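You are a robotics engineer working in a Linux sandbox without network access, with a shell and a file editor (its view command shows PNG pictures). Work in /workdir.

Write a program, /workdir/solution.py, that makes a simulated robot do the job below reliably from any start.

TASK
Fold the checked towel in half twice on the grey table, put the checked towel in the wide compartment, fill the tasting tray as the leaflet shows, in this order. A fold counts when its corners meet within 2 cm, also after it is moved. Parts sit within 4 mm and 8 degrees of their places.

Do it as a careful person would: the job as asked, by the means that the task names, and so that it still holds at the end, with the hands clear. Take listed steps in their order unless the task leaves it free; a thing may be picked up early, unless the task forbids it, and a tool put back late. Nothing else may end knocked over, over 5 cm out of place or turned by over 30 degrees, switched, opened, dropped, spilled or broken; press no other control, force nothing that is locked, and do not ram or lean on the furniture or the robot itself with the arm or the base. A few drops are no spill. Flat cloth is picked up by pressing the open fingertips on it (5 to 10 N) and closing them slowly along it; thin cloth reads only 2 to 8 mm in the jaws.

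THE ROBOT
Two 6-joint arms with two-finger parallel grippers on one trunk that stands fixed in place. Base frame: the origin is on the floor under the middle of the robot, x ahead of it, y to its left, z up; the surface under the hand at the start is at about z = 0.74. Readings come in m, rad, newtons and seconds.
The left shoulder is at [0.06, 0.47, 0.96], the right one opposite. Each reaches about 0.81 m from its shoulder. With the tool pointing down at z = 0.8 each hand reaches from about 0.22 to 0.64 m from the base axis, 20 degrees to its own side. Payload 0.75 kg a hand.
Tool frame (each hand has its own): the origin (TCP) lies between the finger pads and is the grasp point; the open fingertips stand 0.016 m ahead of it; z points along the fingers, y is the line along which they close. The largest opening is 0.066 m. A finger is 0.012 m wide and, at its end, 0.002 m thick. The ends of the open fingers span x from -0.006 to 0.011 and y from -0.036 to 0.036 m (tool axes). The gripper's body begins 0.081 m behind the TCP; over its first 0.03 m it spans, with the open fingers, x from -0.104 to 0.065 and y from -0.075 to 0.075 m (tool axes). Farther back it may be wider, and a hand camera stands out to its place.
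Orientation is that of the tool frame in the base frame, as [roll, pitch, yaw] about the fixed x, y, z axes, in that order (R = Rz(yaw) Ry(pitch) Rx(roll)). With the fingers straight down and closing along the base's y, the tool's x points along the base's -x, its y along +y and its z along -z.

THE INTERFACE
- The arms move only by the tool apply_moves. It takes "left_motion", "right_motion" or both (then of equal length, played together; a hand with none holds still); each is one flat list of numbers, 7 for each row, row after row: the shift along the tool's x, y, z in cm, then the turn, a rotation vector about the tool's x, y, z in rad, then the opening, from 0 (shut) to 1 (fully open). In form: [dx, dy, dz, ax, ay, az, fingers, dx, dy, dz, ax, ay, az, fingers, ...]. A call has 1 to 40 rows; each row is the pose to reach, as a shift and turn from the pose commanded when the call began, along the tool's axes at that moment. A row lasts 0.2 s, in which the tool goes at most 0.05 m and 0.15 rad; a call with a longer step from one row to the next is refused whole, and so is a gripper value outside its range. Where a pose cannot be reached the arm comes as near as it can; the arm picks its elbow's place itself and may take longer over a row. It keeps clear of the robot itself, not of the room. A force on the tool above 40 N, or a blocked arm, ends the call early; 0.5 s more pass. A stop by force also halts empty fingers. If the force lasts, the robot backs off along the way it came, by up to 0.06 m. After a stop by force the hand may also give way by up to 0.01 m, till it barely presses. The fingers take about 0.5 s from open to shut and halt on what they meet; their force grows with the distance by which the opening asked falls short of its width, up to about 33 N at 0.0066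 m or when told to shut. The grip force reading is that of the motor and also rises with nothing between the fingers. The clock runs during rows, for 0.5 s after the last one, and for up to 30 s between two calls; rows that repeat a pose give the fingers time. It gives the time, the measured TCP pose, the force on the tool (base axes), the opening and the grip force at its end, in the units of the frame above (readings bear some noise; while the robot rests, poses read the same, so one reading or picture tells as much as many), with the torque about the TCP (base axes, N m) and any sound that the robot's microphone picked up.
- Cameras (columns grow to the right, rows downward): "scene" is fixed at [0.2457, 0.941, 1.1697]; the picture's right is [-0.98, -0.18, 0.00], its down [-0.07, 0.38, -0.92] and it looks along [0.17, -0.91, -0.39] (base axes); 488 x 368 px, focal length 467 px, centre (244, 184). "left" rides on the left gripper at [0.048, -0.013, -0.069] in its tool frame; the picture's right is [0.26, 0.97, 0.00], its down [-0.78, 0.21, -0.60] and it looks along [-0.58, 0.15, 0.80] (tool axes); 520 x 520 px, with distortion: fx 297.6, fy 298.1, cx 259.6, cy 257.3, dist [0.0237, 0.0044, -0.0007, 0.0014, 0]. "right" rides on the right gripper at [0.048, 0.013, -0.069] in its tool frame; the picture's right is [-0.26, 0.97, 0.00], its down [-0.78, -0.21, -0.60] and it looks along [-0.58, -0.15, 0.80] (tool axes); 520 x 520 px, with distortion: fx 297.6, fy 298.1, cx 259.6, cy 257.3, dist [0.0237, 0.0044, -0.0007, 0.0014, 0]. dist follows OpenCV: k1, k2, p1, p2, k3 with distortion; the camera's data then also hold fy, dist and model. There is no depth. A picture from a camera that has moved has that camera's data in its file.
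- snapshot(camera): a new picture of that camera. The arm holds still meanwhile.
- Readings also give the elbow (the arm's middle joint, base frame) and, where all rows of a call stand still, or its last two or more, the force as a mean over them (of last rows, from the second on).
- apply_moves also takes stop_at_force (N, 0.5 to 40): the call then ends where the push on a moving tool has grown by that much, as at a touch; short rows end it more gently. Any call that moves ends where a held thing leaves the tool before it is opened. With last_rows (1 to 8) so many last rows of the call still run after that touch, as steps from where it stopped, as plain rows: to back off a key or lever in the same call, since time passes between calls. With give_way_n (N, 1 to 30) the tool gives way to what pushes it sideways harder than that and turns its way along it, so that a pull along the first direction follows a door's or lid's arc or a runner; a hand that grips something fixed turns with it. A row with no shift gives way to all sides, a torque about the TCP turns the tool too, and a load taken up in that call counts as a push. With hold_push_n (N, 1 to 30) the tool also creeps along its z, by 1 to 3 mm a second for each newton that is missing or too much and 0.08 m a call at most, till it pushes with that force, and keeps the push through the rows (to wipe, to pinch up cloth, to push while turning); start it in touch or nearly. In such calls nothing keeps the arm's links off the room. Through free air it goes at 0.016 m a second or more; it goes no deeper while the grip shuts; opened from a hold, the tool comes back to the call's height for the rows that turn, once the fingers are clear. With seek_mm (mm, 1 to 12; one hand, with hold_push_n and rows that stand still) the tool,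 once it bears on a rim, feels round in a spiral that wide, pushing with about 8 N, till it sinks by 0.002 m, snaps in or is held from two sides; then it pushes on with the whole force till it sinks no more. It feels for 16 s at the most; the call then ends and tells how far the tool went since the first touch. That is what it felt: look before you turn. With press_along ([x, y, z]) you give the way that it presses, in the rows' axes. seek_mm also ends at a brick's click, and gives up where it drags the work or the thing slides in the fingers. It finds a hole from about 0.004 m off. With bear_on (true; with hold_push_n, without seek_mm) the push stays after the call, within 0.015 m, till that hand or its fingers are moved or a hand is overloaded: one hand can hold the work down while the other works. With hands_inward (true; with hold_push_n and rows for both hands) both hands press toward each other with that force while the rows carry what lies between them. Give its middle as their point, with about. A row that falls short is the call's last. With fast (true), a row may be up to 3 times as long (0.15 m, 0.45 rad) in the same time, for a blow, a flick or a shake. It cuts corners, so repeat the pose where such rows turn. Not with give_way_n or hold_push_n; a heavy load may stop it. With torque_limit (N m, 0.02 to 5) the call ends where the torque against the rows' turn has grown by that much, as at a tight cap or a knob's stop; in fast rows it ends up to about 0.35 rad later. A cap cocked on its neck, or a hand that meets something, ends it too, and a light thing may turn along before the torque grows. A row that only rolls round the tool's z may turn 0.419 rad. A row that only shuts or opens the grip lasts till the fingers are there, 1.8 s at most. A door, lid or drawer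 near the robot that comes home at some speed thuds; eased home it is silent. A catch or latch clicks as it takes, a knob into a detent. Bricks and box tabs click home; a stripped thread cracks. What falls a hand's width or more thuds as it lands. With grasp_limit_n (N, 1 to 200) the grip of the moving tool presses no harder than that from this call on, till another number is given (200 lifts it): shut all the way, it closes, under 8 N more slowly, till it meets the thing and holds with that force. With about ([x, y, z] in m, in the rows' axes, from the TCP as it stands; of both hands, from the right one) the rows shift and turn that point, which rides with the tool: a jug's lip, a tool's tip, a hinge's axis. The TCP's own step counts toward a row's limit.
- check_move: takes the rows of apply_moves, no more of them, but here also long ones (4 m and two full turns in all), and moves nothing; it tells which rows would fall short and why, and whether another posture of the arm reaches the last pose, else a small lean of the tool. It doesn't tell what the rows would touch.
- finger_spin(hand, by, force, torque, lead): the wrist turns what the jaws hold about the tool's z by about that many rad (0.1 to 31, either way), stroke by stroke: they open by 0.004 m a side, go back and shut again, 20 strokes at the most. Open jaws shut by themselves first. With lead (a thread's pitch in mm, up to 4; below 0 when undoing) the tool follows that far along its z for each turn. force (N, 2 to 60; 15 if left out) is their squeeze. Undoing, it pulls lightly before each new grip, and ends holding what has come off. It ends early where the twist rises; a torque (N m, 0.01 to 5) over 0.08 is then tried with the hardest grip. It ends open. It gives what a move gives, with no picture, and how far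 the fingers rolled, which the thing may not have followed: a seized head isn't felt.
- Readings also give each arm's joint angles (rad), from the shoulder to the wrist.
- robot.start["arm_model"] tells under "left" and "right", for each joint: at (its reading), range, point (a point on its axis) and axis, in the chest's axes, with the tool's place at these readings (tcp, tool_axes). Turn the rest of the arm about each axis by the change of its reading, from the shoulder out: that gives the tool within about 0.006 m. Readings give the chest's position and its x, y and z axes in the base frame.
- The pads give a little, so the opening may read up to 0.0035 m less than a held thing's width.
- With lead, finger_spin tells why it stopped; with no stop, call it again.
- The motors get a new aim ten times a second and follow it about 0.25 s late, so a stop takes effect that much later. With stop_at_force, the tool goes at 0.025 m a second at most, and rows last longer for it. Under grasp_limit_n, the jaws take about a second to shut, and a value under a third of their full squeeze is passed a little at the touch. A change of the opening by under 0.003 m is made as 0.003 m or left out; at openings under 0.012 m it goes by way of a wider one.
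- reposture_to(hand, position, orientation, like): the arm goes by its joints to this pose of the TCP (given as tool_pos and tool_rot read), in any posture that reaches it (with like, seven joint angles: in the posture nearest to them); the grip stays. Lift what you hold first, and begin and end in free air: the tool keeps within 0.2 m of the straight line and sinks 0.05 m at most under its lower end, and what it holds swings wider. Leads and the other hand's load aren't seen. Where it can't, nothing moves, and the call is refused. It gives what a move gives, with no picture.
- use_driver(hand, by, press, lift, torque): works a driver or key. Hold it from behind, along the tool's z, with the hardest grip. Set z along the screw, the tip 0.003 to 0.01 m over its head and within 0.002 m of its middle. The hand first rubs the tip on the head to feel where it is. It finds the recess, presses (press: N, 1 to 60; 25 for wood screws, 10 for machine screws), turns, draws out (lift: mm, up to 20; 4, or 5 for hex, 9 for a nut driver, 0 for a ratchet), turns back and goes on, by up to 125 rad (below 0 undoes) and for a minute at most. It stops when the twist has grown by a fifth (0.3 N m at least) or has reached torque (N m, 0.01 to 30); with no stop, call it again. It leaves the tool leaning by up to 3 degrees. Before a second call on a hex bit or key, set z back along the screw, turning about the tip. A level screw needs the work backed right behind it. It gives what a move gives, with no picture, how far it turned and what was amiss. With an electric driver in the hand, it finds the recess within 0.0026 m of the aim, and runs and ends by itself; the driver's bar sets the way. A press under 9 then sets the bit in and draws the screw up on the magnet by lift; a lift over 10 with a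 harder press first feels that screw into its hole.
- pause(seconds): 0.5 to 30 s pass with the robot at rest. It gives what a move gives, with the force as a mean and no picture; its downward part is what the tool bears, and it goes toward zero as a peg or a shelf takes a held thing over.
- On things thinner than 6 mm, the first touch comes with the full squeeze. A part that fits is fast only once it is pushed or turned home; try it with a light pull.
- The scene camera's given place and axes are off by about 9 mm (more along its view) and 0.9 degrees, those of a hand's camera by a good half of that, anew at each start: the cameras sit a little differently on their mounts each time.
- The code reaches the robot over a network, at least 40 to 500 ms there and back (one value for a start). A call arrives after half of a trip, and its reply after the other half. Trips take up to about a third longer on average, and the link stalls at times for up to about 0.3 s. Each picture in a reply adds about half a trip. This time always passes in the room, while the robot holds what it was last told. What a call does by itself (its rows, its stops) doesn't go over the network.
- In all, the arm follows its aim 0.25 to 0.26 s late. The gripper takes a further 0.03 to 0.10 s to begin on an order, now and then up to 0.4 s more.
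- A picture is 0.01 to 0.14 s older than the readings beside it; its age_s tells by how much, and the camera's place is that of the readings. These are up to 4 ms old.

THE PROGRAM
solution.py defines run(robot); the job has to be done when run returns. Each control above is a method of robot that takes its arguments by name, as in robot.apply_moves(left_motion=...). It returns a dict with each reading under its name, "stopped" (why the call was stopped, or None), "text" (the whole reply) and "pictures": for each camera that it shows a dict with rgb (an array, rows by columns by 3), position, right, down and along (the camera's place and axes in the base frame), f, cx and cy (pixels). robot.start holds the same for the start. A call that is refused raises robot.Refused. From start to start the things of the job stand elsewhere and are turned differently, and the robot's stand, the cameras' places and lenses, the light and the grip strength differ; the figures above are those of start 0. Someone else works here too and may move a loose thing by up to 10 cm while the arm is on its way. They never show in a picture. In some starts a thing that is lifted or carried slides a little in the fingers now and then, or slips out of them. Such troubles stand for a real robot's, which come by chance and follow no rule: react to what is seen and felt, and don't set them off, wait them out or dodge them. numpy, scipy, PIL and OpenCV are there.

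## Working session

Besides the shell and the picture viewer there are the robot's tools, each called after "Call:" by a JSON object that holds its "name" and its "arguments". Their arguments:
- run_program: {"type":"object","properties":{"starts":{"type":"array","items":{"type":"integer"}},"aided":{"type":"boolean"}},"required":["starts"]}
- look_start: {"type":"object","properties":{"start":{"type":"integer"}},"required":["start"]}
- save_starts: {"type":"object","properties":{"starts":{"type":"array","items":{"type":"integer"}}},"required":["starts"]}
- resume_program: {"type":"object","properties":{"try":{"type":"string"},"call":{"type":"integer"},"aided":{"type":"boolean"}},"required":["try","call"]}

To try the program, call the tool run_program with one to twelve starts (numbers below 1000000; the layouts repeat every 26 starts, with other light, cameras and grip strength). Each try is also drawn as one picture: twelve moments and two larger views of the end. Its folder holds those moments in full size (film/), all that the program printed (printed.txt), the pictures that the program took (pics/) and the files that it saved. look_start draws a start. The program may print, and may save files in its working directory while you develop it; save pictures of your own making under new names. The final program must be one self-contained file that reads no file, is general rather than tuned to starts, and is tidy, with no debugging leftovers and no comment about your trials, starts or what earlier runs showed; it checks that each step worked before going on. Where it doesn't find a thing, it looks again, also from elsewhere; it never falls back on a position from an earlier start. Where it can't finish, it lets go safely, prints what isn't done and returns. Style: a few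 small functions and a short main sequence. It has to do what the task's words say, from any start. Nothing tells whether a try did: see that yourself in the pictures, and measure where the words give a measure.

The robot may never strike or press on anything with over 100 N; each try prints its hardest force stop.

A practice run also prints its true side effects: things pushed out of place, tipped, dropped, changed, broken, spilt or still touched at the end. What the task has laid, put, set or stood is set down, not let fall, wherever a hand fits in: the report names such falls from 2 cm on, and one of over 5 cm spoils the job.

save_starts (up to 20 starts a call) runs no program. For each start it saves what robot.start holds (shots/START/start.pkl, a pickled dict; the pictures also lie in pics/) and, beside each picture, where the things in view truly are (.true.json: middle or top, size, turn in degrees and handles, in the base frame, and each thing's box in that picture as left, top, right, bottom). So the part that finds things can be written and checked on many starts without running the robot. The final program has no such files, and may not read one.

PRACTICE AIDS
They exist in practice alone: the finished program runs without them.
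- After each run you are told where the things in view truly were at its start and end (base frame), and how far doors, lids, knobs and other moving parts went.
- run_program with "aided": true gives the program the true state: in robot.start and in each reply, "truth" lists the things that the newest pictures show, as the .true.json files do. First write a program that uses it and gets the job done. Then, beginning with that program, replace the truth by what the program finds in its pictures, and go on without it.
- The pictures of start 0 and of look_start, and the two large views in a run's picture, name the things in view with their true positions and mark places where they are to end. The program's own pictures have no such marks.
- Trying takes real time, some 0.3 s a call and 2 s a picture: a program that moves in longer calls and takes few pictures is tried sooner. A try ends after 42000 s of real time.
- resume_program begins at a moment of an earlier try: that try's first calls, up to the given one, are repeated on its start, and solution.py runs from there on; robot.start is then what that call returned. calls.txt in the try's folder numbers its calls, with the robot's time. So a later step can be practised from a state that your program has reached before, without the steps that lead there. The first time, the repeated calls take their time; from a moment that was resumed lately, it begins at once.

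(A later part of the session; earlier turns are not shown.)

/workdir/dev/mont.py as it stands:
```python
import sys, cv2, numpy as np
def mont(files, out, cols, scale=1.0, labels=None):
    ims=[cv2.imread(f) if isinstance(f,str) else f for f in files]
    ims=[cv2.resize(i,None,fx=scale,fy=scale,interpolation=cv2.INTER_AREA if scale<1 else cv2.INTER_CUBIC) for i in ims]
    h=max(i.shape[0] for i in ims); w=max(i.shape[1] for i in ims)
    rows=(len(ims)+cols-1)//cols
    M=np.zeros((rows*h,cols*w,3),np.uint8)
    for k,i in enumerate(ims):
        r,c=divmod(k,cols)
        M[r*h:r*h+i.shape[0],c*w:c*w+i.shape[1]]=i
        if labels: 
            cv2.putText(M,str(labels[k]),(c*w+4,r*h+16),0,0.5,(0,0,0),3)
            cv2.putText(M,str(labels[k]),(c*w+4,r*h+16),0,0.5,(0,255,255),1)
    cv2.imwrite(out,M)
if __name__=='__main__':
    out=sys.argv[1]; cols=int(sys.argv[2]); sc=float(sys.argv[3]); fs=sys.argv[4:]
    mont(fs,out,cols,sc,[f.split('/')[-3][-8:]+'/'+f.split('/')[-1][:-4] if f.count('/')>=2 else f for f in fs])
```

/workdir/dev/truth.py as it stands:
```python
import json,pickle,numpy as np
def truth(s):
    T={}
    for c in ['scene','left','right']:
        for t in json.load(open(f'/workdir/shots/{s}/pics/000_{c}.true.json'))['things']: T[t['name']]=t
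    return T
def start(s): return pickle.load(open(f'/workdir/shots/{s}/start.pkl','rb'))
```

```bash
cd /workdir/dev/parts; cat cloth5.py exp15.py exp16.py devlog.py; cat ../build.sh ../rep2.py ../tagpics.py
```

```text
def xyz(c, z): return np.array([c.real, c.imag, z])
def corners(robot): return np.array(robot.thing('checked towel')['own_corners'])
def tw(robot, tag):
    t = robot.thing('checked towel'); c = corners(robot)
    note(tag, robot.last['time'], 'top', t['top_z'], 'open', t['lies_open'], 'gaps', [int(1000*norm(c[i]-c[j])) for i, j in ((0,1),(2,3),(0,3),(1,2),(0,2),(1,3))], '|', (c*1000).astype(int).tolist()); keep(tag, c)
def shot(robot, tag): robot.snapshot(camera='scene'); tw(robot, tag)
N = 14
def top_path(spot, tilt, heading, opening, z=.001, roll=0):
    toe = TIP + [0.0048*(tilt > 10), 0, 0]
    return [pose(turn(np.radians([0, roll, 0]))@aim(tilt, heading), xyz(spot, TABLE+z), toe)]*(N+1), np.linspace(opening, 0, N+1)
def edge_path(edge, out, tilt, heading, overlap, high=.004, opening=1.0, last=15.0, floor=0):
    """outer finger on the table, inner finger standing `high` above it, `overlap` inside the edge"""
    out3 = xyz(out, 0); toe = TIP + [0.0048*(tilt > 10), 0, 0]
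    ws = np.linspace(opening, 0, N+1)*JAWS; path = []
    for w in ws:
        roll = np.arcsin(min(np.interp(w, [.030, .048], (np.ones(2)*high)[::-1])/max(w, 1e-6), np.sin(np.radians(last))))
        rot = turn(roll*np.cross(UP, out3)) @ aim(tilt, heading)
        path.append(pose(rot, xyz(edge + out*(w*np.cos(roll) - overlap), TABLE+floor+.0005), toe + [0, np.sign(rot[:, 1] @ out3)*w/2, 0]))
    return path, ws/JAWS
def braced(a, g):
    tip = place(g, TIP); return pose(turn(.016*np.cross(UP, unit(at(tip - a.points[1], 0))))@g[:3, :3], tip, TIP)
def pinch(robot, plans, force=7, shut=0):
    first = {a: braced(a, p[0][0]) for a, p in plans.items()}
    down = [round(float(v), 3) for v in -list(first.values())[0][2, :3]]
    move({a: shifted(g, .022*UP) for a, g in first.items()}, {a: p[1][0] for a, p in plans.items()}, within=.002)
    move(first, step=.005, free=False)
    rub({a: [p[1][0]]*6 for a, p in plans.items()}, hold_push_n=force, press_along=down)
    mm = lambda v: np.round(v*1000).astype(int).tolist()
    txt = [(mm(a.tip - place(first[a], TIP)), round(a.force[2]), round(float(np.degrees(angle_of(p[0][0][:3,:3].T@a.tool[:3,:3])[0])), 1)) for a, p in plans.items()]
    r = rub({a: np.maximum(np.r_[p[1][1:], 0, 0], shut) for a, p in plans.items()}, {a: [braced(a, g) for g in p[0][1:]] for a, p in plans.items()})
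    if r['stopped']:
        note(' stop', r['stopped'][:50], [a.width for a in plans])
        rub({a: np.r_[np.linspace(a.width/JAWS, 0, 4)[1:], 0, 0, 0] for a in plans})
    note(' pinch', txt, '->', [(a.width, mm(a.tip - place(p[0][-1], TIP)), round(a.force[2])) for a, p in plans.items()])
    return {a: p[0][-1] for a, p in plans.items()}
def leaned(lean): return turn(np.radians(np.cross(UP, xyz(complex(lean), 0))))
def carry(goals, mid, ways, step=.012, give=-1):
    """ways: place, height, yaw, lean (complex degrees: the way the hand's body goes)"""
    paths = {a: [a.goal] for a in goals}
    for xy, z, yaw, *lean in ways:
        for more in range(0, 45, 4):
            frame = pose(leaned(sum(lean)+more*give)@turn(np.radians(yaw)*UP), xyz(xy, TABLE+z), xyz(mid, TABLE))
            if all(a.reaches(frame@g) for a, g in goals.items()): break
        count = max(rows_needed(paths[a][-1], frame@g, step) for a, g in goals.items())
        for a, g in goals.items(): paths[a] += between(paths[a][-1], frame@g, count)
    r = play({a: p[1:]+p[-1:] for a, p in paths.items()})
    if r['stopped'] or min(a.width for a in goals) < .001: note('  carry', z, r['stopped'], [a.width for a in goals])
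def letgo(arms, opening=.35):
    rub({a: np.linspace(0, opening, 4)[1:] for a in arms})
    move({a: shifted(a.goal, .05*UP) for a in arms}, step=.015)
def gaze(target, far, tilt, heading):
    rot = aim(tilt, heading); d = rot @ np.array([-np.sin(.3), 0, np.cos(.3)])
    return pose(rot, target - far*d, [.048, 0, -.069])
LAND = {'A': [(.175,.165,0), (.155,.135,0), (.09,.07,0), (.012,.010,0)],
        'B': [(.225,.165,0), (.195,.12,0), (.11,.05,0), (.012,.010,0)],
        'C': [(.175,.165,0), (.155,.135,0), (.09,.07,-15), (.015,.012,-33)],
        'D': [(.225,.165,0), (.195,.12,0), (.11,.05,-15), (.015,.012,-33)]}
def fold1(robot, arms, land, bias=(0, .004), opening=.8, inset=.028, force=7):
    L, R = arms
    sheet, robot.views = survey_towel(arms); keep('calib', {a.name: (a.offsets, a.remount) for a in arms})
    gauge = np.mean(sheet(np.array([0,.3,.3+.4j,.4j])) - flat(corners(robot))); keep('gauge', gauge); note('gauge', np.round(gauge, 4))
    tray = flat(np.array(robot.thing('tasting tray')['centre'])) + gauge
    x0 = tray.real-.135
    spots = {a: sheet(.15+bias[a is R]+.2j+a.side*(.2-inset)*1j) for a in arms}; mid = (spots[L]+spots[R])/2
    yaw = np.degrees(np.angle((spots[L]-spots[R])/1j))
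    plans = {a: top_path(spots[a], 0, yaw-90*a.side, opening) for a in arms}
    move({a: a.nearest(shifted(p[0][0], .10*UP)) for a, p in plans.items()}, {L: 1, R: 1}); L.look(); R.look()
    goals = pinch(robot, plans, force)
    carry(goals, mid, [(mid, .02, 0)])
    empty = [a for a in arms if a.width < .001]
    if empty:
        note('RETRY', [a.name for a in empty])
        carry(goals, mid, [(mid, .003, 0)]); letgo(arms, .8); shot(robot, 'retry')
        c = flat(corners(robot)) + gauge; along = (c[2]+c[3]-c[0]-c[1]); along /= abs(along)
        spots = {R: (c[0]+c[1])/2 + bias[1] + (inset+.007)*along, L: (c[2]+c[3])/2 - (inset-.007)*along}; mid = (spots[L]+spots[R])/2
        plans = {a: top_path(spots[a], 0, yaw-90*a.side, opening) for a in arms}
        goals = pinch(robot, plans, 9)
    y = max(0, tray.imag+.148+.243)*1j
    carry(goals, mid, [(mid, .05, 0)] + [(x0+dx+y, z, -yaw, lean) for dx, z, lean in LAND[land]])
    letgo(arms); shot(robot, 'fold1')
    return gauge, x0, y, tray
#  crease1, flip (overlap, high, opening, inset, lean, crease2), transfer (overlap, high, opening)
VARS = {0:(1,(.053,.003,1,.078,15,1),(.036,.005,.85)), 1:(1,(.053,.0045,1,.078,0,1),(.030,.006,.8)),
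        2:(1,(.053,.006,1,.078,0,1),(.042,.005,.9)), 4:(0,(.053,.003,1,.088,0,1),(.036,.007,.85)),
        7:(1,(.053,.0045,1,.088,15,1),(.025,.006,.75)), 8:(1,(.053,.006,1,.088,15,0),(.036,.004,.85)),
        10:(1,(.053,.003,1,.098,15,1),(.030,.004,.8)), 11:(0,(.053,.0045,1,.098,0,0),(.036,.005,.85)),
        12:(1,(.056,.006,1,.098,0,1),(.030,.006,.8)), 16:(1,(.050,.004,.95,.083,15,1),(.042,.007,.9)),
        3:(1,(.050,.005,.95,.083,0,1),(.036,.005,.85)), 9:(0,(.050,.004,.95,.073,0,1),(.030,.005,.8))}
def press(goals, opening, force=6):
    move({a: shifted(g, .03*UP) for a, g in goals.items()}, {a: opening for a in goals}, within=.003)
    move(goals, step=.005, free=False)
    rub({a: [opening]*4 for a in goals}, hold_push_n=force, press_along=[round(float(v), 3) for v in -list(goals.values())[0][2, :3]])
    note('  press', [(np.round(1000*(a.tip-place(g, TIP))).astype(int).tolist(), round(a.force[2])) for a, g in goals.items()])
    move({a: shifted(g, .035*UP) for a, g in goals.items()}, step=.012)
deg = lambda w: float(np.degrees(np.angle(w)))
def seen(robot, tag, r, k, gauge):
    e = r[0] - gauge - flat(corners(robot))[k]; note('  see', tag, np.round(1000*e), round(deg(r[1])), round(float(r[2]), 2)); return r
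def least_tilt(R, spot, heading, z=.755):
    return next(t for t in range(0, 42, 3) if t > 38 or R.reaches(pose(aim(t, heading), xyz(spot, z), TIP)))
def flip(robot, arms, gauge, tray, x0, y, views, overlap, high, opening, inset, lean, crease):
    L, R = arms
    c1, way, q = seen(robot, 'right', find_checks(views, x0+.147+y-.2j, 1, (0, -.145+.15j), -.043+.007j, .746), 1, gauge)
    end = c1 - inset*way; yE = max(tray.imag+.148+.222, .0)
    move({R: shifted(edge_path(end, -1j*way, 0, deg(way), overlap)[0][0], .05*UP), L: L.nearest(gaze(xyz(end+.33j, .745), .26, 10, -60))}, {L: 1, R: 1})
    goals = pinch(robot, {R: edge_path(end, -1j*way, 0, deg(way), overlap, high, opening)}, 5)
    goals = {R: shifted(goals[R], at(R.tip - place(goals[R], TIP), 0))}
    mid = flat(place(goals[R], TIP)); x = mid.real; yaw = -deg(way)
    carry(goals, mid, [(mid+.01j, .06, yaw), (mid-.02j, .19, yaw), (x+(yE-.26)*1j, .19, yaw), (x+(yE-.20)*1j, .17, yaw, lean*1j)], step=.02)
    move({L: L.nearest(gaze(xyz(end.real+.015+(yE-.06)*1j, .775), .30, 30, -80))}); v = L.look(); shot(robot, 'top')
    c2, way2, q = seen(robot, 'left', find_checks([v], x+inset+yE*1j, 1, (0, -.145-.13j), -.043-.043j, .746, .04), 2, gauge)
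    apex = robot.thing('checked towel')['top_z'] - R.tip[2]; off = np.clip(.018+(apex-.011)*1.4, .012, .047); note('  apex', round(apex, 4), round(off, 3))
    keep('tip', R.tool)
    move({L: shifted(L.goal, np.array([0, .07, .02]))})
    yaw += deg(way2); goal = c2 - .001 - (inset + off*1j)*way2; lean = lean*1j
    carry(goals, mid, [(goal-.085j*way2, .095, yaw, lean), (goal-.026j*way2, .04, yaw, lean), (goal, .014, yaw, lean)], give=-1j)
    L.look(); shot(robot, 'down'); note('  at', np.round(1000*(flat(R.tip)-goal)), np.round(1000*(flat(R.tip)-gauge)))
    rub({R: [.2, .4, .6, .6]})
    play({R: R.line(R.nearest(shifted(R.goal, np.array([0, .03, .004]))), step=.008)})
    move({R: R.nearest(shifted(R.goal, np.array([0, -.003, .04])))}, step=.015)
    move({R: R.nearest(pose(aim(-12, 0), xyz(c2-.10j-.09, .90)))}, {R: 1}); vl, vr = L.look(), R.look(); shot(robot, 'fold2')
    move({L: L.nearest(gaze(xyz(tray+.15j+.04, .78), .56, 48, -80))})
    K, way, q = seen(robot, 'pack', find_checks([vr], c2, way2, (0, -.145-.18j), -.007-.007j, .751), 0, gauge)
    if q < .4: K, way = c2, way2
    if crease:
        press({R: pose(aim(0, deg(way)+90), xyz((K+c2)/2+way*(-.058-.186j), TABLE+.007), TIP)}, 1); shot(robot, 'crease2')
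    return (K+c2)/2, way
def twist(robot, R, gauge, K, way, to, by):
    centre = K + way*(-.072-.097j); first = 0 if by > 0 else 90; by -= deg(way)
    tilt = next(t for t in range(0, 40, 3) if t > 36 or R.reaches(pose(aim(t, first), xyz(centre+.02j, .78), TIP)) and R.reaches(pose(aim(t, first+by), xyz(to+.01j, .78), TIP)))
    g = pose(aim(tilt, first), xyz(centre, TABLE+.007), TIP); move({R: shifted(g, .04*UP)}); move({R: g}, step=.006, free=False)
    down = [round(float(v), 3) for v in -g[2, :3]]
    rub({R: [1]*4}, hold_push_n=5, press_along=down)
    via = [pose(aim(tilt, first+by*t), xyz(centre+(to-centre)*t+.02j*np.sin(np.pi*t), TABLE+.007), TIP) for t in np.linspace(0, 1, 17)[1:]]
    rub({R: [1]*16}, {R: via}, hold_push_n=5, press_along=down); move({R: shifted(R.tool, .04*UP)}, step=.015)
    move({R: R.nearest(pose(aim(-12, 0), xyz(to-.02, .90)))}); v = R.look(); shot(robot, 'twisted')
    way *= np.exp(1j*np.radians(by))
    K = to - way*(-.072-.097j); r = seen(robot, 'pack', find_checks([v], K, way, (0, -.145-.18j), -.007-.007j, .751, .024, 15), 0, gauge)
    return r[:2] if r[2] > .4 else (K, way)
def transfer(robot, arms, gauge, tray, K, way, overlap, high, opening):
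    L, R = arms; home = tray-.041j
    K, way = twist(robot, R, gauge, K, way, tray.real + (tray.imag+.148+.125)*1j, 90)
    edge, out = K + way*(-.147-.097j), -way
    plan = edge_path(edge, out, 0, deg(out*1j), overlap, high, opening, 22)
    move({R: R.nearest(shifted(plan[0][0], .06*UP))}); R.look()
    goals = pinch(robot, {R: plan}, 5); mid = flat(place(goals[R], TIP)); shot(robot, 'pinched')
    yaw = deg(-1j/out); end = home - .07j
    carry(goals, mid, [(mid, .065, 0), (end+.05j, .065, yaw), (end, .03, yaw), (end, .022, yaw)], step=.015)
    letgo([R], .45); move({R: pose(aim(-15, 0), xyz(home-.05, .93))}, {R: 1}); v = R.look(); shot(robot, 'end')
    K, way, q = seen(robot, 'in', find_checks([v], home-.097+.07j, 1j, (0, -.145-.18j), -.007-.007j, .759, .024, 15), 0, gauge)
    if q > .4:
        press({R: pose(aim(0, deg(way)-90), xyz(K+way*(-.058-.186j), TABLE+.015), TIP)}, 1); shot(robot, 'crease3')
def run(robot):
    sid = start_id(robot); robot = Logged(robot)
    arms = L, R = Arm(robot, 'left'), Arm(robot, 'right')
    if sid not in VARS: return print(time.ctime())
    v = VARS[sid]; note(sid, v, time.ctime()[11:19])
    try:
        gauge, x0, y, tray = fold1(robot, arms, 'B', (-.002, -.001), .8)
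        if v[0]: press({a: pose(aim(0, -90*a.side), xyz(x0+.004+y+a.side*.168j, TABLE+.004), TIP) for a in arms}, .05); shot(robot, 'crease1')
        move({a: a.nearest(pose(aim(-10, -30*a.side), xyz(x0+.05+y+a.side*.15j, .90))) for a in arms}, {L: 1, R: 1}); views = [L.look(), R.look()]
        K, way = flip(robot, arms, gauge, tray, x0, y, views, *v[1])
        transfer(robot, arms, gauge, tray, K, way, *v[2])
    except (Failed, robot.Refused) as e:
        import traceback; note(traceback.format_exc()[-700:])
    finally:
        dump()
PROF = {'A': ((.004,.004),15), 'B': ((.003,.005),15), 'C': ((.003,.0065),20), 'D': ((.003,.008),25), 'E': ((.0035,.0055),18), 'F': ((.002,.0065),20)}
#  profiles, inset, transfer (overlap, high, opening, cap)
VARS = {0:('ABC',.086,(.026,.006,.75,22)), 1:('BCD',.086,(.031,.005,.8,22)), 2:('CDE',.086,(.026,.0075,.75,28)), 4:('DEF',.086,(.031,.007,.8,15)),
        7:('EFA',.086,(.026,.005,.75,15)), 8:('FAB',.086,(.021,.006,.7,22)), 10:('FDB',.091,(.026,.006,.75,22)), 11:('AEC',.091,(.031,.005,.8,22)),
        12:('BFD',.091,(.026,.0075,.75,28)), 16:('CAE',.091,(.031,.007,.8,15)), 3:('DBF',.091,(.026,.005,.75,15)), 9:('ECA',.091,(.021,.006,.7,22))}
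UPRIGHT = np.array([[1, 0, 0], [0, 0, -1], [0, 1, 0.]])
def gripped(view, R, inset):
    r = find_checks([view], inset+.04j, 1, (-inset+.04-.045j, -inset-.04-.10j), -.043-.007j, 0, .024, 6, pose(UPRIGHT, R.tip))
    return (r[0]-inset*r[1]).imag, r[2]
deg = lambda w: float(np.degrees(np.angle(w)))
def seen(robot, tag, r, k, gauge):
    e = r[0] - gauge - flat(corners(robot))[k]; note('  see', tag, np.round(1000*e), round(deg(r[1])), round(float(r[2]), 2)); return r
def least_tilt(R, spot, heading, z=.755):
    return next(t for t in range(0, 42, 3) if t > 38 or R.reaches(pose(aim(t, heading), xyz(spot, z), TIP)))
def flip(robot, arms, gauge, tray, x0, y, views, profiles, inset):
    L, R = arms; c1 = x0+.147+y-.2j; yE = max(tray.imag+.148+.222, .0); lean = 15j
    for k, name in enumerate(profiles + 'EB'):
        c1, way, q = seen(robot, 'right', find_checks(views, c1, 1, (0, -.145+.15j), -.043+.007j, .746, .04), 1, gauge)
        end = c1 - inset*way; high, cap = PROF[name]
        plan = edge_path(end, -1j*way, 0, deg(way), .051, high, .95, cap)
        move({R: shifted(plan[0][0], .04*UP), L: L.nearest(gaze(xyz(end.real+.015+(yE-.07)*1j, .775), .28, 35, -80))}, {L: 1, R: .95})
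        goals = pinch(robot, {R: plan}, 5)
        goals = {R: shifted(goals[R], at(R.tip - place(goals[R], TIP), 0))}
        mid = flat(place(goals[R], TIP)); x = mid.real; yaw = -deg(way); back = -(cap-15)*1j*-1
        carry(goals, mid, [(mid+.02j, .03, 0, back/2), (mid+.06j, .09, 0, back+10j)], step=.02)
        v, q = gripped(L.look(), R, inset); R.look(); shot(robot, 'low'); keep('tip', R.tool); c = corners(robot)
        note('TRY', name, round(1000*v), round(float(q), 1), 'c0,c1', (1000*(c[:2]-R.tip+xyz(gauge, 0))).astype(int)[:, 1:].tolist())
        if k >= 2 and .024 < v < .041 and q > .7 or k == 4: break
        carry(goals, mid, [(mid+.02j, .03, 0), (mid-.012j, .012, 0), (mid-.012j, .005, 0)], step=.02)
        rub({R: np.linspace(0, .7, 6)[1:]}, {R: [shifted(R.goal, np.array([0, -.004*n, 0])) for n in range(1, 6)]})
        move({R: shifted(R.goal, .04*UP)}, step=.02); move({R: pose(aim(-12, 0), xyz(end+.04j-.02, .88))}, {R: 1}); views = [R.look()]; shot(robot, 'retry')
    carry(goals, mid, [(mid-.02j, .19, yaw, back), (x+(yE-.26)*1j, .19, yaw, back), (x+(yE-.20)*1j, .17, yaw, back+lean)], step=.02)
    view = L.look(); shot(robot, 'top')
    c2, way2, q = seen(robot, 'left', find_checks([view], x+inset+yE*1j, 1, (0, -.145-.13j), -.043-.043j, .746, .04), 2, gauge)
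    v2, q = gripped(view, R, inset); note('  high v', round(1000*v2), round(float(q), 1)); keep('tip', R.tool)
    v = v2 if q > .7 else v; off = (v if v < .052 else v-.05) + .018
    move({L: shifted(L.goal, np.array([0, .07, .02]))})
    yaw += deg(way2); goal = c2 + .003 - (inset + off*1j)*way2; lean += back
    carry(goals, mid, [(goal-.085j*way2, .095, yaw, lean), (goal-.026j*way2, .04, yaw, lean), (goal, .014, yaw, lean)], give=-1j)
    rub({R: [.2, .4, .6, .6]})
    play({R: R.line(R.nearest(shifted(R.goal, np.array([0, .03, .004]))), step=.008)})
    move({R: R.nearest(shifted(R.goal, np.array([0, -.003, .04])))}, step=.015)
    move({R: R.nearest(pose(aim(-12, 0), xyz(c2-.10j-.09, .90)))}, {R: 1}); vl, vr = L.look(), R.look(); shot(robot, 'fold2')
    move({L: L.nearest(gaze(xyz(tray+.15j+.04, .78), .56, 48, -80))})
    K, way, q = seen(robot, 'pack', find_checks([vr], c2, way2, (0, -.145-.18j), -.007-.007j, .751), 0, gauge)
    return ((K+c2)/2, way) if q > .4 else (c2, way2)
def twist(robot, R, gauge, K, way, to, by):
    centre = K + way*(-.072-.097j); first = 0 if by > 0 else 90; by -= deg(way)
    tilt = next(t for t in range(0, 40, 3) if t > 36 or R.reaches(pose(aim(t, first), xyz(centre+.02j, .78), TIP)) and R.reaches(pose(aim(t, first+by), xyz(to+.01j, .78), TIP)))
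    g = pose(aim(tilt, first), xyz(centre, TABLE+.007), TIP); move({R: shifted(g, .04*UP)}); move({R: g}, step=.006, free=False)
    down = [round(float(v), 3) for v in -g[2, :3]]
    rub({R: [1]*4}, hold_push_n=5, press_along=down)
    via = [pose(aim(tilt, first+by*t), xyz(centre+(to-centre)*t+.02j*np.sin(np.pi*t), TABLE+.007), TIP) for t in np.linspace(0, 1, 17)[1:]]
    rub({R: [1]*16}, {R: via}, hold_push_n=5, press_along=down); move({R: shifted(R.tool, .04*UP)}, step=.015)
    move({R: R.nearest(pose(aim(-12, 0), xyz(to-.02, .90)))}); v = R.look(); shot(robot, 'twisted')
    way *= np.exp(1j*np.radians(by))
    K = to - way*(-.072-.097j); r = seen(robot, 'pack', find_checks([v], K, way, (0, -.145-.18j), -.007-.007j, .751, .024, 15), 0, gauge)
    return r[:2] if r[2] > .4 else (K, way)
def transfer(robot, arms, gauge, tray, K, way, overlap, high, opening, cap):
    L, R = arms; home = tray-.041j
    K, way = twist(robot, R, gauge, K, way, tray.real + (tray.imag+.148+.125)*1j, 90)
    edge, out = K + way*(-.147-.092j), -way
    plan = edge_path(edge, out, 0, deg(out*1j), overlap, high, opening, cap)
    move({R: R.nearest(shifted(plan[0][0], .06*UP))}); R.look()
    goals = pinch(robot, {R: plan}, 5); mid = flat(place(goals[R], TIP)); shot(robot, 'pinched')
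    carry(goals, mid, [(mid+.025j, .04, 0)], step=.015); R.look(); shot(robot, 'peeled')
    yaw = deg(-1j/out); end = home - .07j
    carry(goals, mid, [(mid, .065, 0), (end+.05j, .065, yaw), (end, .03, yaw), (end, .022, yaw)], step=.015)
    letgo([R], .45); move({R: pose(aim(-15, 0), xyz(home-.05, .93))}, {R: 1}); v = R.look(); shot(robot, 'end')
def run(robot):
    sid = start_id(robot); robot = Logged(robot)
    arms = L, R = Arm(robot, 'left'), Arm(robot, 'right')
    if sid not in VARS: return print(time.ctime())
    v = VARS[sid]; note(sid, v, time.ctime()[11:19])
    try:
        gauge, x0, y, tray = fold1(robot, arms, 'B', (0, .0015), .8)
        move({a: a.nearest(pose(aim(-10, -30*a.side), xyz(x0+.05+y+a.side*.15j, .90))) for a in arms}, {L: 1, R: 1}); views = [L.look(), R.look()]
        K, way = flip(robot, arms, gauge, tray, x0, y, views, *v[:2])
        transfer(robot, arms, gauge, tray, K, way, *v[2])
    except (Failed, robot.Refused) as e:
        import traceback; note(traceback.format_exc()[-700:])
    finally:
        dump()


# ---- DEV ONLY
import pickle, time
LOG = []
class Logged:
    def __init__(s, robot):
        s.r = robot; s.start = robot.start; s.Refused = robot.Refused; s.last = robot.start; s.truth = robot.start.get('truth'); s.n = 0; s.part = POT
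        LOG.append(('start', robot.start))
    def __getattr__(s, name):
        def call(**kw):
            s.n += 1
            r = getattr(s.r, name)(**kw)
            if r.get('truth'): s.truth = r['truth'] + [t for t in s.truth or [] if t['name'] not in [u['name'] for u in r['truth']]]
            if 'time' in r: s.last = r
            LOG.append((name, kw, r, s.n))
            return r
        return call
    def thing(s, name):
        for t in s.truth or []:
            if t['name'] == name: return t
OUT = open('out.txt', 'w')
def note(*a):
    with np.printoptions(precision=4, suppress=True, linewidth=200): print(*a, file=OUT, flush=True)
def keep(tag, obj): LOG.append(('keep', tag, obj))
def dump(): pickle.dump(LOG, open('log.pkl', 'wb'))
ROBOT = []
NAMES = {'pot':'honey pot','lid':'pot lid','dipper':'honey dipper',"dipper's stand":'honey dipper','empty stand':'dipper stand','pale jar':'pale honey jar','amber jar':'amber honey jar','dark jar':'dark honey jar'}
def mm(v): return np.round(1000*np.asarray(v), 1).tolist()
def trace(tag, *a):
    r = ROBOT[0]
    if tag in ('done', 'FAIL'):
        if tag == 'done': r.part = LEAFLET[min(LEAFLET.index(a[0])+1, 5)]
        r.snapshot(camera='scene'); keep(tag, 0); part = a[0] if tag == 'done' else getattr(r, 'part', POT); t = r.thing(NAMES[part.name])
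        note(tag, part.name if tag == 'done' else a[0], r.n, r.last['time'], t and (mm(t['centre']), t.get('tilt')))
    elif a and isinstance(a[0], View):
        v, part, before, after, share = a[:5]
        LOG.append(('keep', 'fit', dict(tag=tag, n=r.n, part=part and part.name, before=before, after=after, share=share, camera=v.camera, tool=v.tool, arm=v.arm.name)))
        pt = [0, 0, .115] if part is DIPPER and tag == 'sight' else [0, 0, 0] if part else [0, ROW, BLOCK]
        note('  ', tag, v.arm.name[0], r.n, 'd', mm(place(after, pt)-place(before, pt)), 'lean', np.round(np.degrees(after[:2, 2]), 1).tolist(), '%.2f' % share)
    else: note('  ', tag, r.n, *[mm(x) if isinstance(x, np.ndarray) and abs(x).max() < .2 else np.round(x, 1).tolist() if isinstance(x, np.ndarray) else x for x in a])
#!/bin/bash
# usage: build.sh exp.py  -> dev build ; parts p*.py in order
cd /workdir/dev/parts; cat $(ls p[0-9]*.py | LC_ALL=C sort) devlog.py ids.py "$@" > /workdir/solution.py; python3 -m py_compile /workdir/solution.py
cat $(ls p[0-9]*.py | LC_ALL=C sort) > /workdir/dev/lib.py
"""compact: per tag, corners relative to c2 (mm) and the largest gap"""
import sys,re,ast,numpy as np
run=sys.argv[1]
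for s in sys.argv[2:]:
    out=[]
    for l in open(f'/workdir/runs/{run}_start{s}/out.txt').read().split('\n'):
        l=l.replace('np.complex128','').replace('np.float64','').replace(', ',',')
        if '|' in l and 'gaps' in l:
            tag=l.split()[0]; c=np.array(ast.literal_eval(l.split('|')[1].strip())); d=lambda i,j:'%d,%d'%tuple((c[i]-c[j])[:2])
            if tag in('fold1','crease1','retry'): out.append(f'{tag} R {d(1,0)} L {d(2,3)};')
            elif tag=='top': out.append(f'top c2 {c[2][0]},{c[2][1]};')
            elif tag not in('down','pinched','twisted'):
                g=max(np.linalg.norm(c[i]-c[j]) for i in range(4) for j in range(4)); out.append(f'\n   {tag} [{g:.0f}] c0 {d(0,2)} c1 {d(1,2)} c3 {d(3,2)} @{c[2][0]},{c[2][1]} dz{np.ptp(c[:,2])};')
        elif l.startswith(' pinch'): out.append('w'+','.join(re.findall(r'\((0\.\d+),',l.split('->')[-1]))+';')
        elif l.startswith('  see'): out.append('see'+l[5:]+';') if 'right' not in l and 'left' not in l else None
        elif l.startswith(' stop'): out.append('STOP;') if 'held' not in l else None
        elif l.startswith(('gauge','  press','  at','  File','    ')): pass
        elif l: out.append(l.strip()[:110]+';')
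    print(' '.join(out))
"""tagpics.py RUN cols scale spec starts : spec = tag:cam[:box],...  last picture of that camera before the tag's scene shot"""
import sys,cv2,pickle,numpy as np
from mont import mont
run,cols,sc,spec=sys.argv[1],int(sys.argv[2]),float(sys.argv[3]),sys.argv[4]; ims=[];names=[]
for s in sys.argv[5:]:
    log=pickle.load(open(f'/workdir/runs/{run}_start{s}/log.pkl','rb'))
    for sp in spec.split(','):
        tag,cam,*box=sp.split(':'); last=None; got=None
        for e in log[1:]:
            if e[0]=='snapshot' and e[1]['camera'][0]==cam: last=e[2]['pictures'][e[1]['camera']]['rgb']
            if e[0]=='keep' and e[1]==tag and got is None: got=last
        i=np.zeros((520,520,3),np.uint8) if got is None else (got[::-1,::-1,::-1] if cam!='s' else got[...,::-1])
        if box: x,y,w=map(int,box[0].split('/')); i=i[y:y+w,x:x+w]
        ims.append(cv2.resize(i,(400,400),interpolation=cv2.INTER_AREA if i.shape[0]>400 else cv2.INTER_CUBIC)); names.append(f'{s} {tag}')
mont(ims,'/workdir/dev/m.png',cols,sc,names)
```

```bash
cd /workdir/dev; python3 rep2.py 019 0 1 2 4 7 8 10 11 12 16 3 9 | cut -c1-330
```

```text
0 (1,(0.053,0.003,1,0.078,15,1),(0.036,0.005,0.85)) 18:01:39; w0.0021,0.0021; fold1 R 8,6 L 5,7; crease1 R 8,6 L 0,8; w0.0035; top c2 432,-4; apex 0.024 0.036; 
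   fold2 [35] c0 1,-8 c1 5,22 c3 -2,-5 @433,-2 dz17; see pack (-3+7j) -6 0.81; 
   crease2 [32] c0 1,-6 c1 5,22 c3 -2,-6 @433,-2 dz16; see pack (-2-0j) 87 0.87; w0.0064; 
   end [34] c0 -4,-4 c1 -25,-7 c3 7,5 @314,-341 dz5; see in (-8-3j) 91 0.8; 
   crease3 [34] c0 -6,-4 c1 -25,-7 c3 7,5 @314,-341 dz5;
1 (1,(0.053,0.0045,1,0.078,0,1),(0.03,0.006,0.8)) 18:00:51; w0.002,0.0022; fold1 R 10,6 L 6,7; crease1 R 10,6 L 6,7; w0.0052; top c2 455,1; apex 0.012 0.019; 
   fold2 [27] c0 -9,-22 c1 -4,-4 c3 -10,1 @449,26 dz26; see pack (37-21j) -3 0.21; 
   crease2 [27] c0 -9,-22 c1 -4,-4 c3 -10,1 @449,26 dz26; see pack (-25-11j) 96 0.29; w0.0022; 
   end [17] c0 5,-7 c1 -3,1 c3 -7,-2 @350,-298 dz16; see in (-36+8j) 87 0.35;
2 (1,(0.053,0.006,1,0.078,0,1),(0.042,0.005,0.9)) 18:00:56; w0.0022,0.0021; fold1 R 11,7 L 6,8; crease1 R 10,6 L 3,9; STOP; w0.004; top c2 435,38; apex 0.0092 0.015; 
   fold2 [18] c0 -9,4 c1 4,8 c3 -3,-8 @434,40 dz5; see pack (-1-6j) -2 0.9; 
   crease2 [19] c0 -9,7 c1 4,9 c3 -4,-8 @434,40 dz5; see pack (11+3j) 89 0.91; w0.0038; 
   end [36] c0 -12,-23 c1 -10,-3 c3 10,5 @317,-330 dz5; see in (3+1j) 91 1.0; 
   crease3 [28] c0 -8,-17 c1 -10,-3 c3 9,5 @317,-330 dz4;
4 (0,(0.053,0.003,1,0.088,0,1),(0.036,0.007,0.85)) 18:01:40; w0.002,0.0021; fold1 R 10,8 L 1,6; w0.0034; top c2 429,-4; apex 0.0246 0.037; 
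   fold2 [31] c0 -5,12 c1 5,24 c3 -2,-6 @429,-3 dz4; see pack (-1-5j) -7 0.81; 
   crease2 [32] c0 -3,15 c1 5,25 c3 -2,-6 @430,-6 dz4; see pack (7+5j) 87 0.9; w0.009; 
   end [34] c0 -24,-14 c1 -28,1 c3 5,4 @331,-329 dz2; see in (-1+1j) 89 1.23; 
   crease3 [33] c0 -19,-5 c1 -28,1 c3 5,3 @331,-329 dz3;
7 (1,(0.053,0.0045,1,0.088,15,1),(0.025,0.006,0.75)) 18:00:56; w0.0045,0.0021; fold1 R 9,6 L 5,8; crease1 R 9,7 L 4,8; w0.0048; top c2 419,14; apex 0.0262 0.039; 
   fold2 [15] c0 -11,5 c1 -5,7 c3 -4,-7 @419,15 dz5; see pack (-1-6j) 1 0.93; 
   crease2 [14] c0 -8,4 c1 -5,7 c3 -4,-7 @419,15 dz5; see pack (10-1j) 88 0.92; w0.006; 
   end [17] c0 -4,-3 c1 -8,-6 c3 5,5 @316,-330 dz4; see in (7-0j) 87 1.11; 
   crease3 [17] c0 -3,-2 c1 -9,-6 c3 4,5 @317,-330 dz4;
8 (1,(0.053,0.006,1,0.088,15,0),(0.036,0.004,0.85)) 18:00:56; w0.0022,0.0019; fold1 R 10,7 L 5,5; crease1 R 10,7 L 4,6; w0.0043; top c2 419,42; apex 0.0045 0.012; 
   fold2 [92] c0 -14,8 c1 -80,-45 c3 -4,-6 @420,45 dz2; see pack (-1-2j) 0 0.63; see pack (5-1j) 89 0.52; w0.0049; 
   end [95] c0 -17,-22 c1 45,-82 c3 4,4 @313,-329 dz2; see in (6-3j) 94 0.84; 
   crease3 [95] c0 -17,-21 c1 46,-81 c3 5,5 @312,-330 dz2;
10 (1,(0.053,0.003,1,0.098,15,1),(0.03,0.004,0.8)) 18:01:34; w0.0022,0.0024; fold1 R 35,15 L 4,18; crease1 R 35,15 L 4,18; w0.0034; top c2 419,-11; apex 0.0289 0.043; 
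   fold2 [40] c0 -36,1 c1 -2,16 c3 -7,-17 @419,-11 dz15; see pack (4-1j) -3 0.44; 
   crease2 [39] c0 -35,7 c1 -1,17 c3 -6,-17 @419,-12 dz9; see pack (4+3j) 89 0.95; w0.0; carry 0.022 None [0.0]; 
   end [38] c0 -7,-34 c1 -17,-3 c3 17,-6 @306,14 dz8; see in (37-274j) 85 -0.15;
11 (0,(0.053,0.0045,1,0.098,0,0),(0.036,0.005,0.85)) 18:01:36; w0.0022,0.0019; fold1 R 13,8 L 1,10; w0.0045; top c2 422,13; apex 0.018 0.028; 
   fold2 [37] c0 -18,24 c1 -3,28 c3 -3,-9 @423,14 dz3; see pack (3-8j) -1 0.73; see pack (10+0j) 90 0.86; w0.0038; 
   end [49] c0 -31,-25 c1 -31,-10 c3 8,4 @322,-334 dz2; see in (6+1j) 95 0.73; 
   crease3 [46] c0 -29,-24 c1 -29,-9 c3 8,4 @322,-334 dz2;
12 (1,(0.056,0.006,1,0.098,0,1),(0.03,0.006,0.8)) 18:00:53; w0.0023,0.0023; fold1 R 10,5 L 10,7; crease1 R 9,6 L 6,8; w0.0067; top c2 417,46; apex 0.0047 0.012; 
   fold2 [17] c0 -2,8 c1 4,5 c3 -6,-7 @418,53 dz6; see pack (-2-8j) -3 0.89; 
   crease2 [16] c0 3,5 c1 4,5 c3 -6,-7 @418,53 dz6; see pack (8-0j) 89 0.87; w0.0083; 
   end [29] c0 -12,-13 c1 -12,-13 c3 9,7 @314,-326 dz4; see in (5-4j) 92 1.15; 
   crease3 [26] c0 -3,-4 c1 -10,-11 c3 9,7 @314,-326 dz6;
16 (1,(0.05,0.004,0.95,0.083,15,1),(0.042,0.007,0.9)) 18:01:39; w0.0021,0.0021; fold1 R 8,9 L 0,11; crease1 R 8,8 L 0,12; w0.0045; top c2 423,13; apex 0.0286 0.043; 
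   fold2 [18] c0 -8,6 c1 -2,7 c3 -2,-11 @423,14 dz4; see pack (-3-6j) 1 1.02; 
   crease2 [18] c0 -5,5 c1 -2,7 c3 -2,-11 @423,14 dz4; see pack (8-1j) 87 0.99; w0.009; 
   end [140] c0 1,-140 c1 -1,-134 c3 6,-8 @326,-184 dz16; see in (1+4j) 85 0.66; 
   crease3 [140] c0 1,-140 c1 -1,-134 c3 6,-8 @326,-184 dz16;
3 (1,(0.05,0.005,0.95,0.083,0,1),(0.036,0.005,0.85)) 18:00:56; w0.002,0.002; fold1 R 12,8 L 4,7; crease1 R 11,7 L 5,7; w0.0061; top c2 464,44; apex 0.0043 0.012; 
   fold2 [16] c0 -11,6 c1 3,4 c3 -5,-8 @460,64 dz5; see pack (-1-6j) 1 0.7; 
   crease2 [15] c0 -10,5 c1 3,4 c3 -5,-8 @460,64 dz5; see pack (4-2j) 90 0.47; w0.0032; 
   end [17] c0 -6,-9 c1 -4,2 c3 4,4 @377,-325 dz5; see in (2-3j) 84 0.78; 
   crease3 [13] c0 -3,-6 c1 -4,2 c3 4,4 @377,-325 dz5;
9 (0,(0.05,0.004,0.95,0.073,0,1),(0.03,0.005,0.8)) 18:01:38; w0.0024,0.0024; fold1 R 11,7 L 5,9; w0.0034; top c2 462,17; apex 0.017 0.026; 
   fold2 [39] c0 -20,-2 c1 -7,27 c3 -6,-7 @462,19 dz19; see pack (-11+23j) 4 0.38; 
   crease2 [39] c0 -21,-1 c1 -8,27 c3 -6,-7 @462,18 dz18; see pack (-12-14j) 97 0.64; w0.0; carry 0.022 None [0.0]; 
   end [37] c0 -7,-22 c1 -30,-9 c3 7,-6 @357,-13 dz5; see in (33-262j) 87 -0.13;
```

```bash
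cd /workdir/dev; python3 tagpics.py 019 4 0.8 "top:l,down:l,fold2:r,end:r" 0 7 10 12 3; python3 - <<'E'
from truth import *
import numpy as np
for s in range(26):
    T={t['name']:t for t in truth(s)}
    lf=[t for n,t in T.items() if 'leaflet' in n]
    near=min((t['centre'][1]-0.03,n,round(t['centre'][0],2)) for n,t in T.items() if t['centre'][1]>.1 and 'towel' not in n)
    print(s,np.round(T['tasting tray']['centre'][:2],3),np.round(T['checked towel']['centre'][:2],3),lf and np.round(lf[0]['centre'][:2],2),round(near[0],2),near[1:])
E
```

```text
Traceback (most recent call last):
  File "<stdin>", line 4, in <module>
TypeError: string indices must be integers, not 'str'
```

View /workdir/dev/m.png

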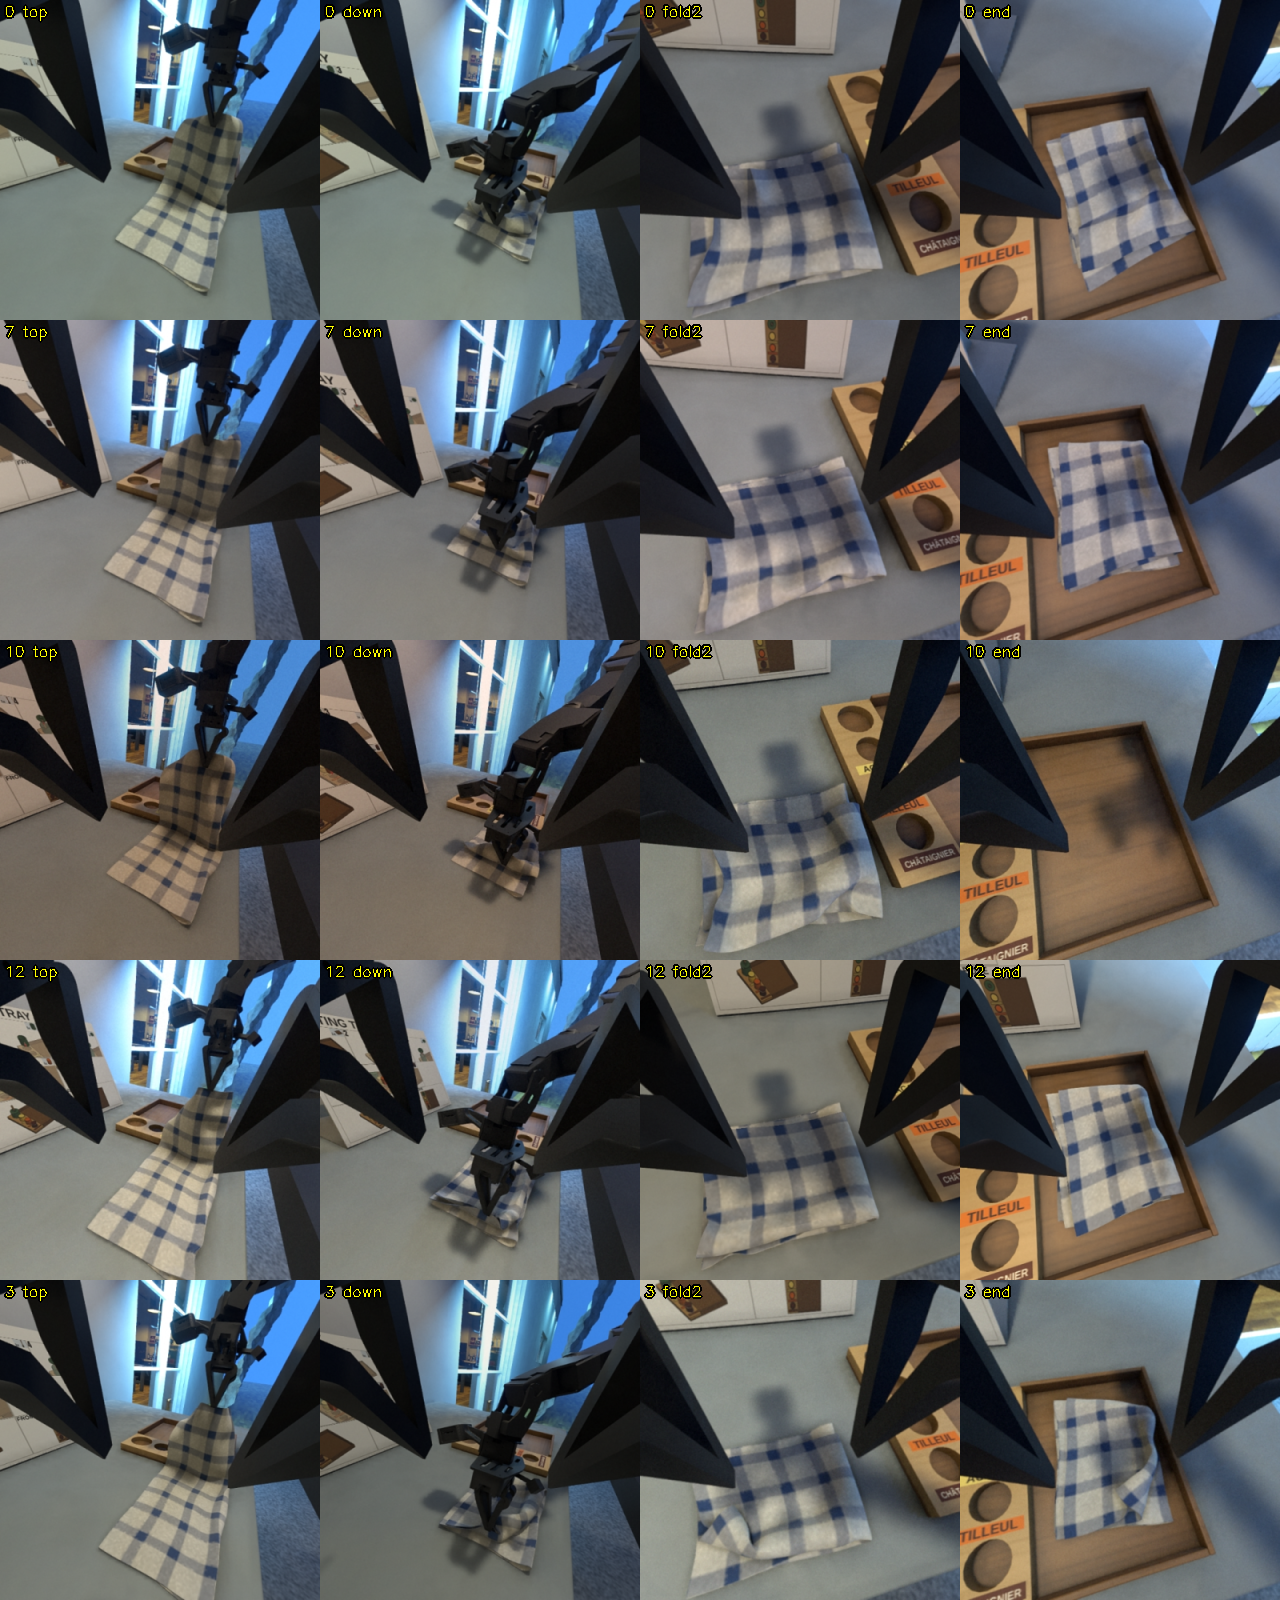

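```bash
cd /workdir/dev; cat truth.py; python3 - <<'E'
from truth import *
import numpy as np
for s in range(26):
    T=truth(s)
    lf=[t for n,t in T.items() if 'leaflet' in n]
    near=min((t['centre'][1]-0.03,n,round(t['centre'][0],2)) for n,t in T.items() if t['centre'][1]>.1 and 'towel' not in n)
    print(s,np.round(T['tasting tray']['centre'][:2],3),np.round(T['checked towel']['centre'][:2],3),lf and np.round(lf[0]['centre'][:2],2),round(near[0],2),near[1:])
print(truth(0)['checked towel'])
E
```

```text
import json,pickle,numpy as np
def truth(s):
    T={}
    for c in ['scene','left','right']:
        for t in json.load(open(f'/workdir/shots/{s}/pics/000_{c}.true.json'))['things']: T[t['name']]=t
    return T
def start(s): return pickle.load(open(f'/workdir/shots/{s}/start.pkl','rb'))Traceback (most recent call last):
  File "<stdin>", line 6, in <module>
  File "<stdin>", line 6, in <genexpr>
KeyError: 'centre'
```

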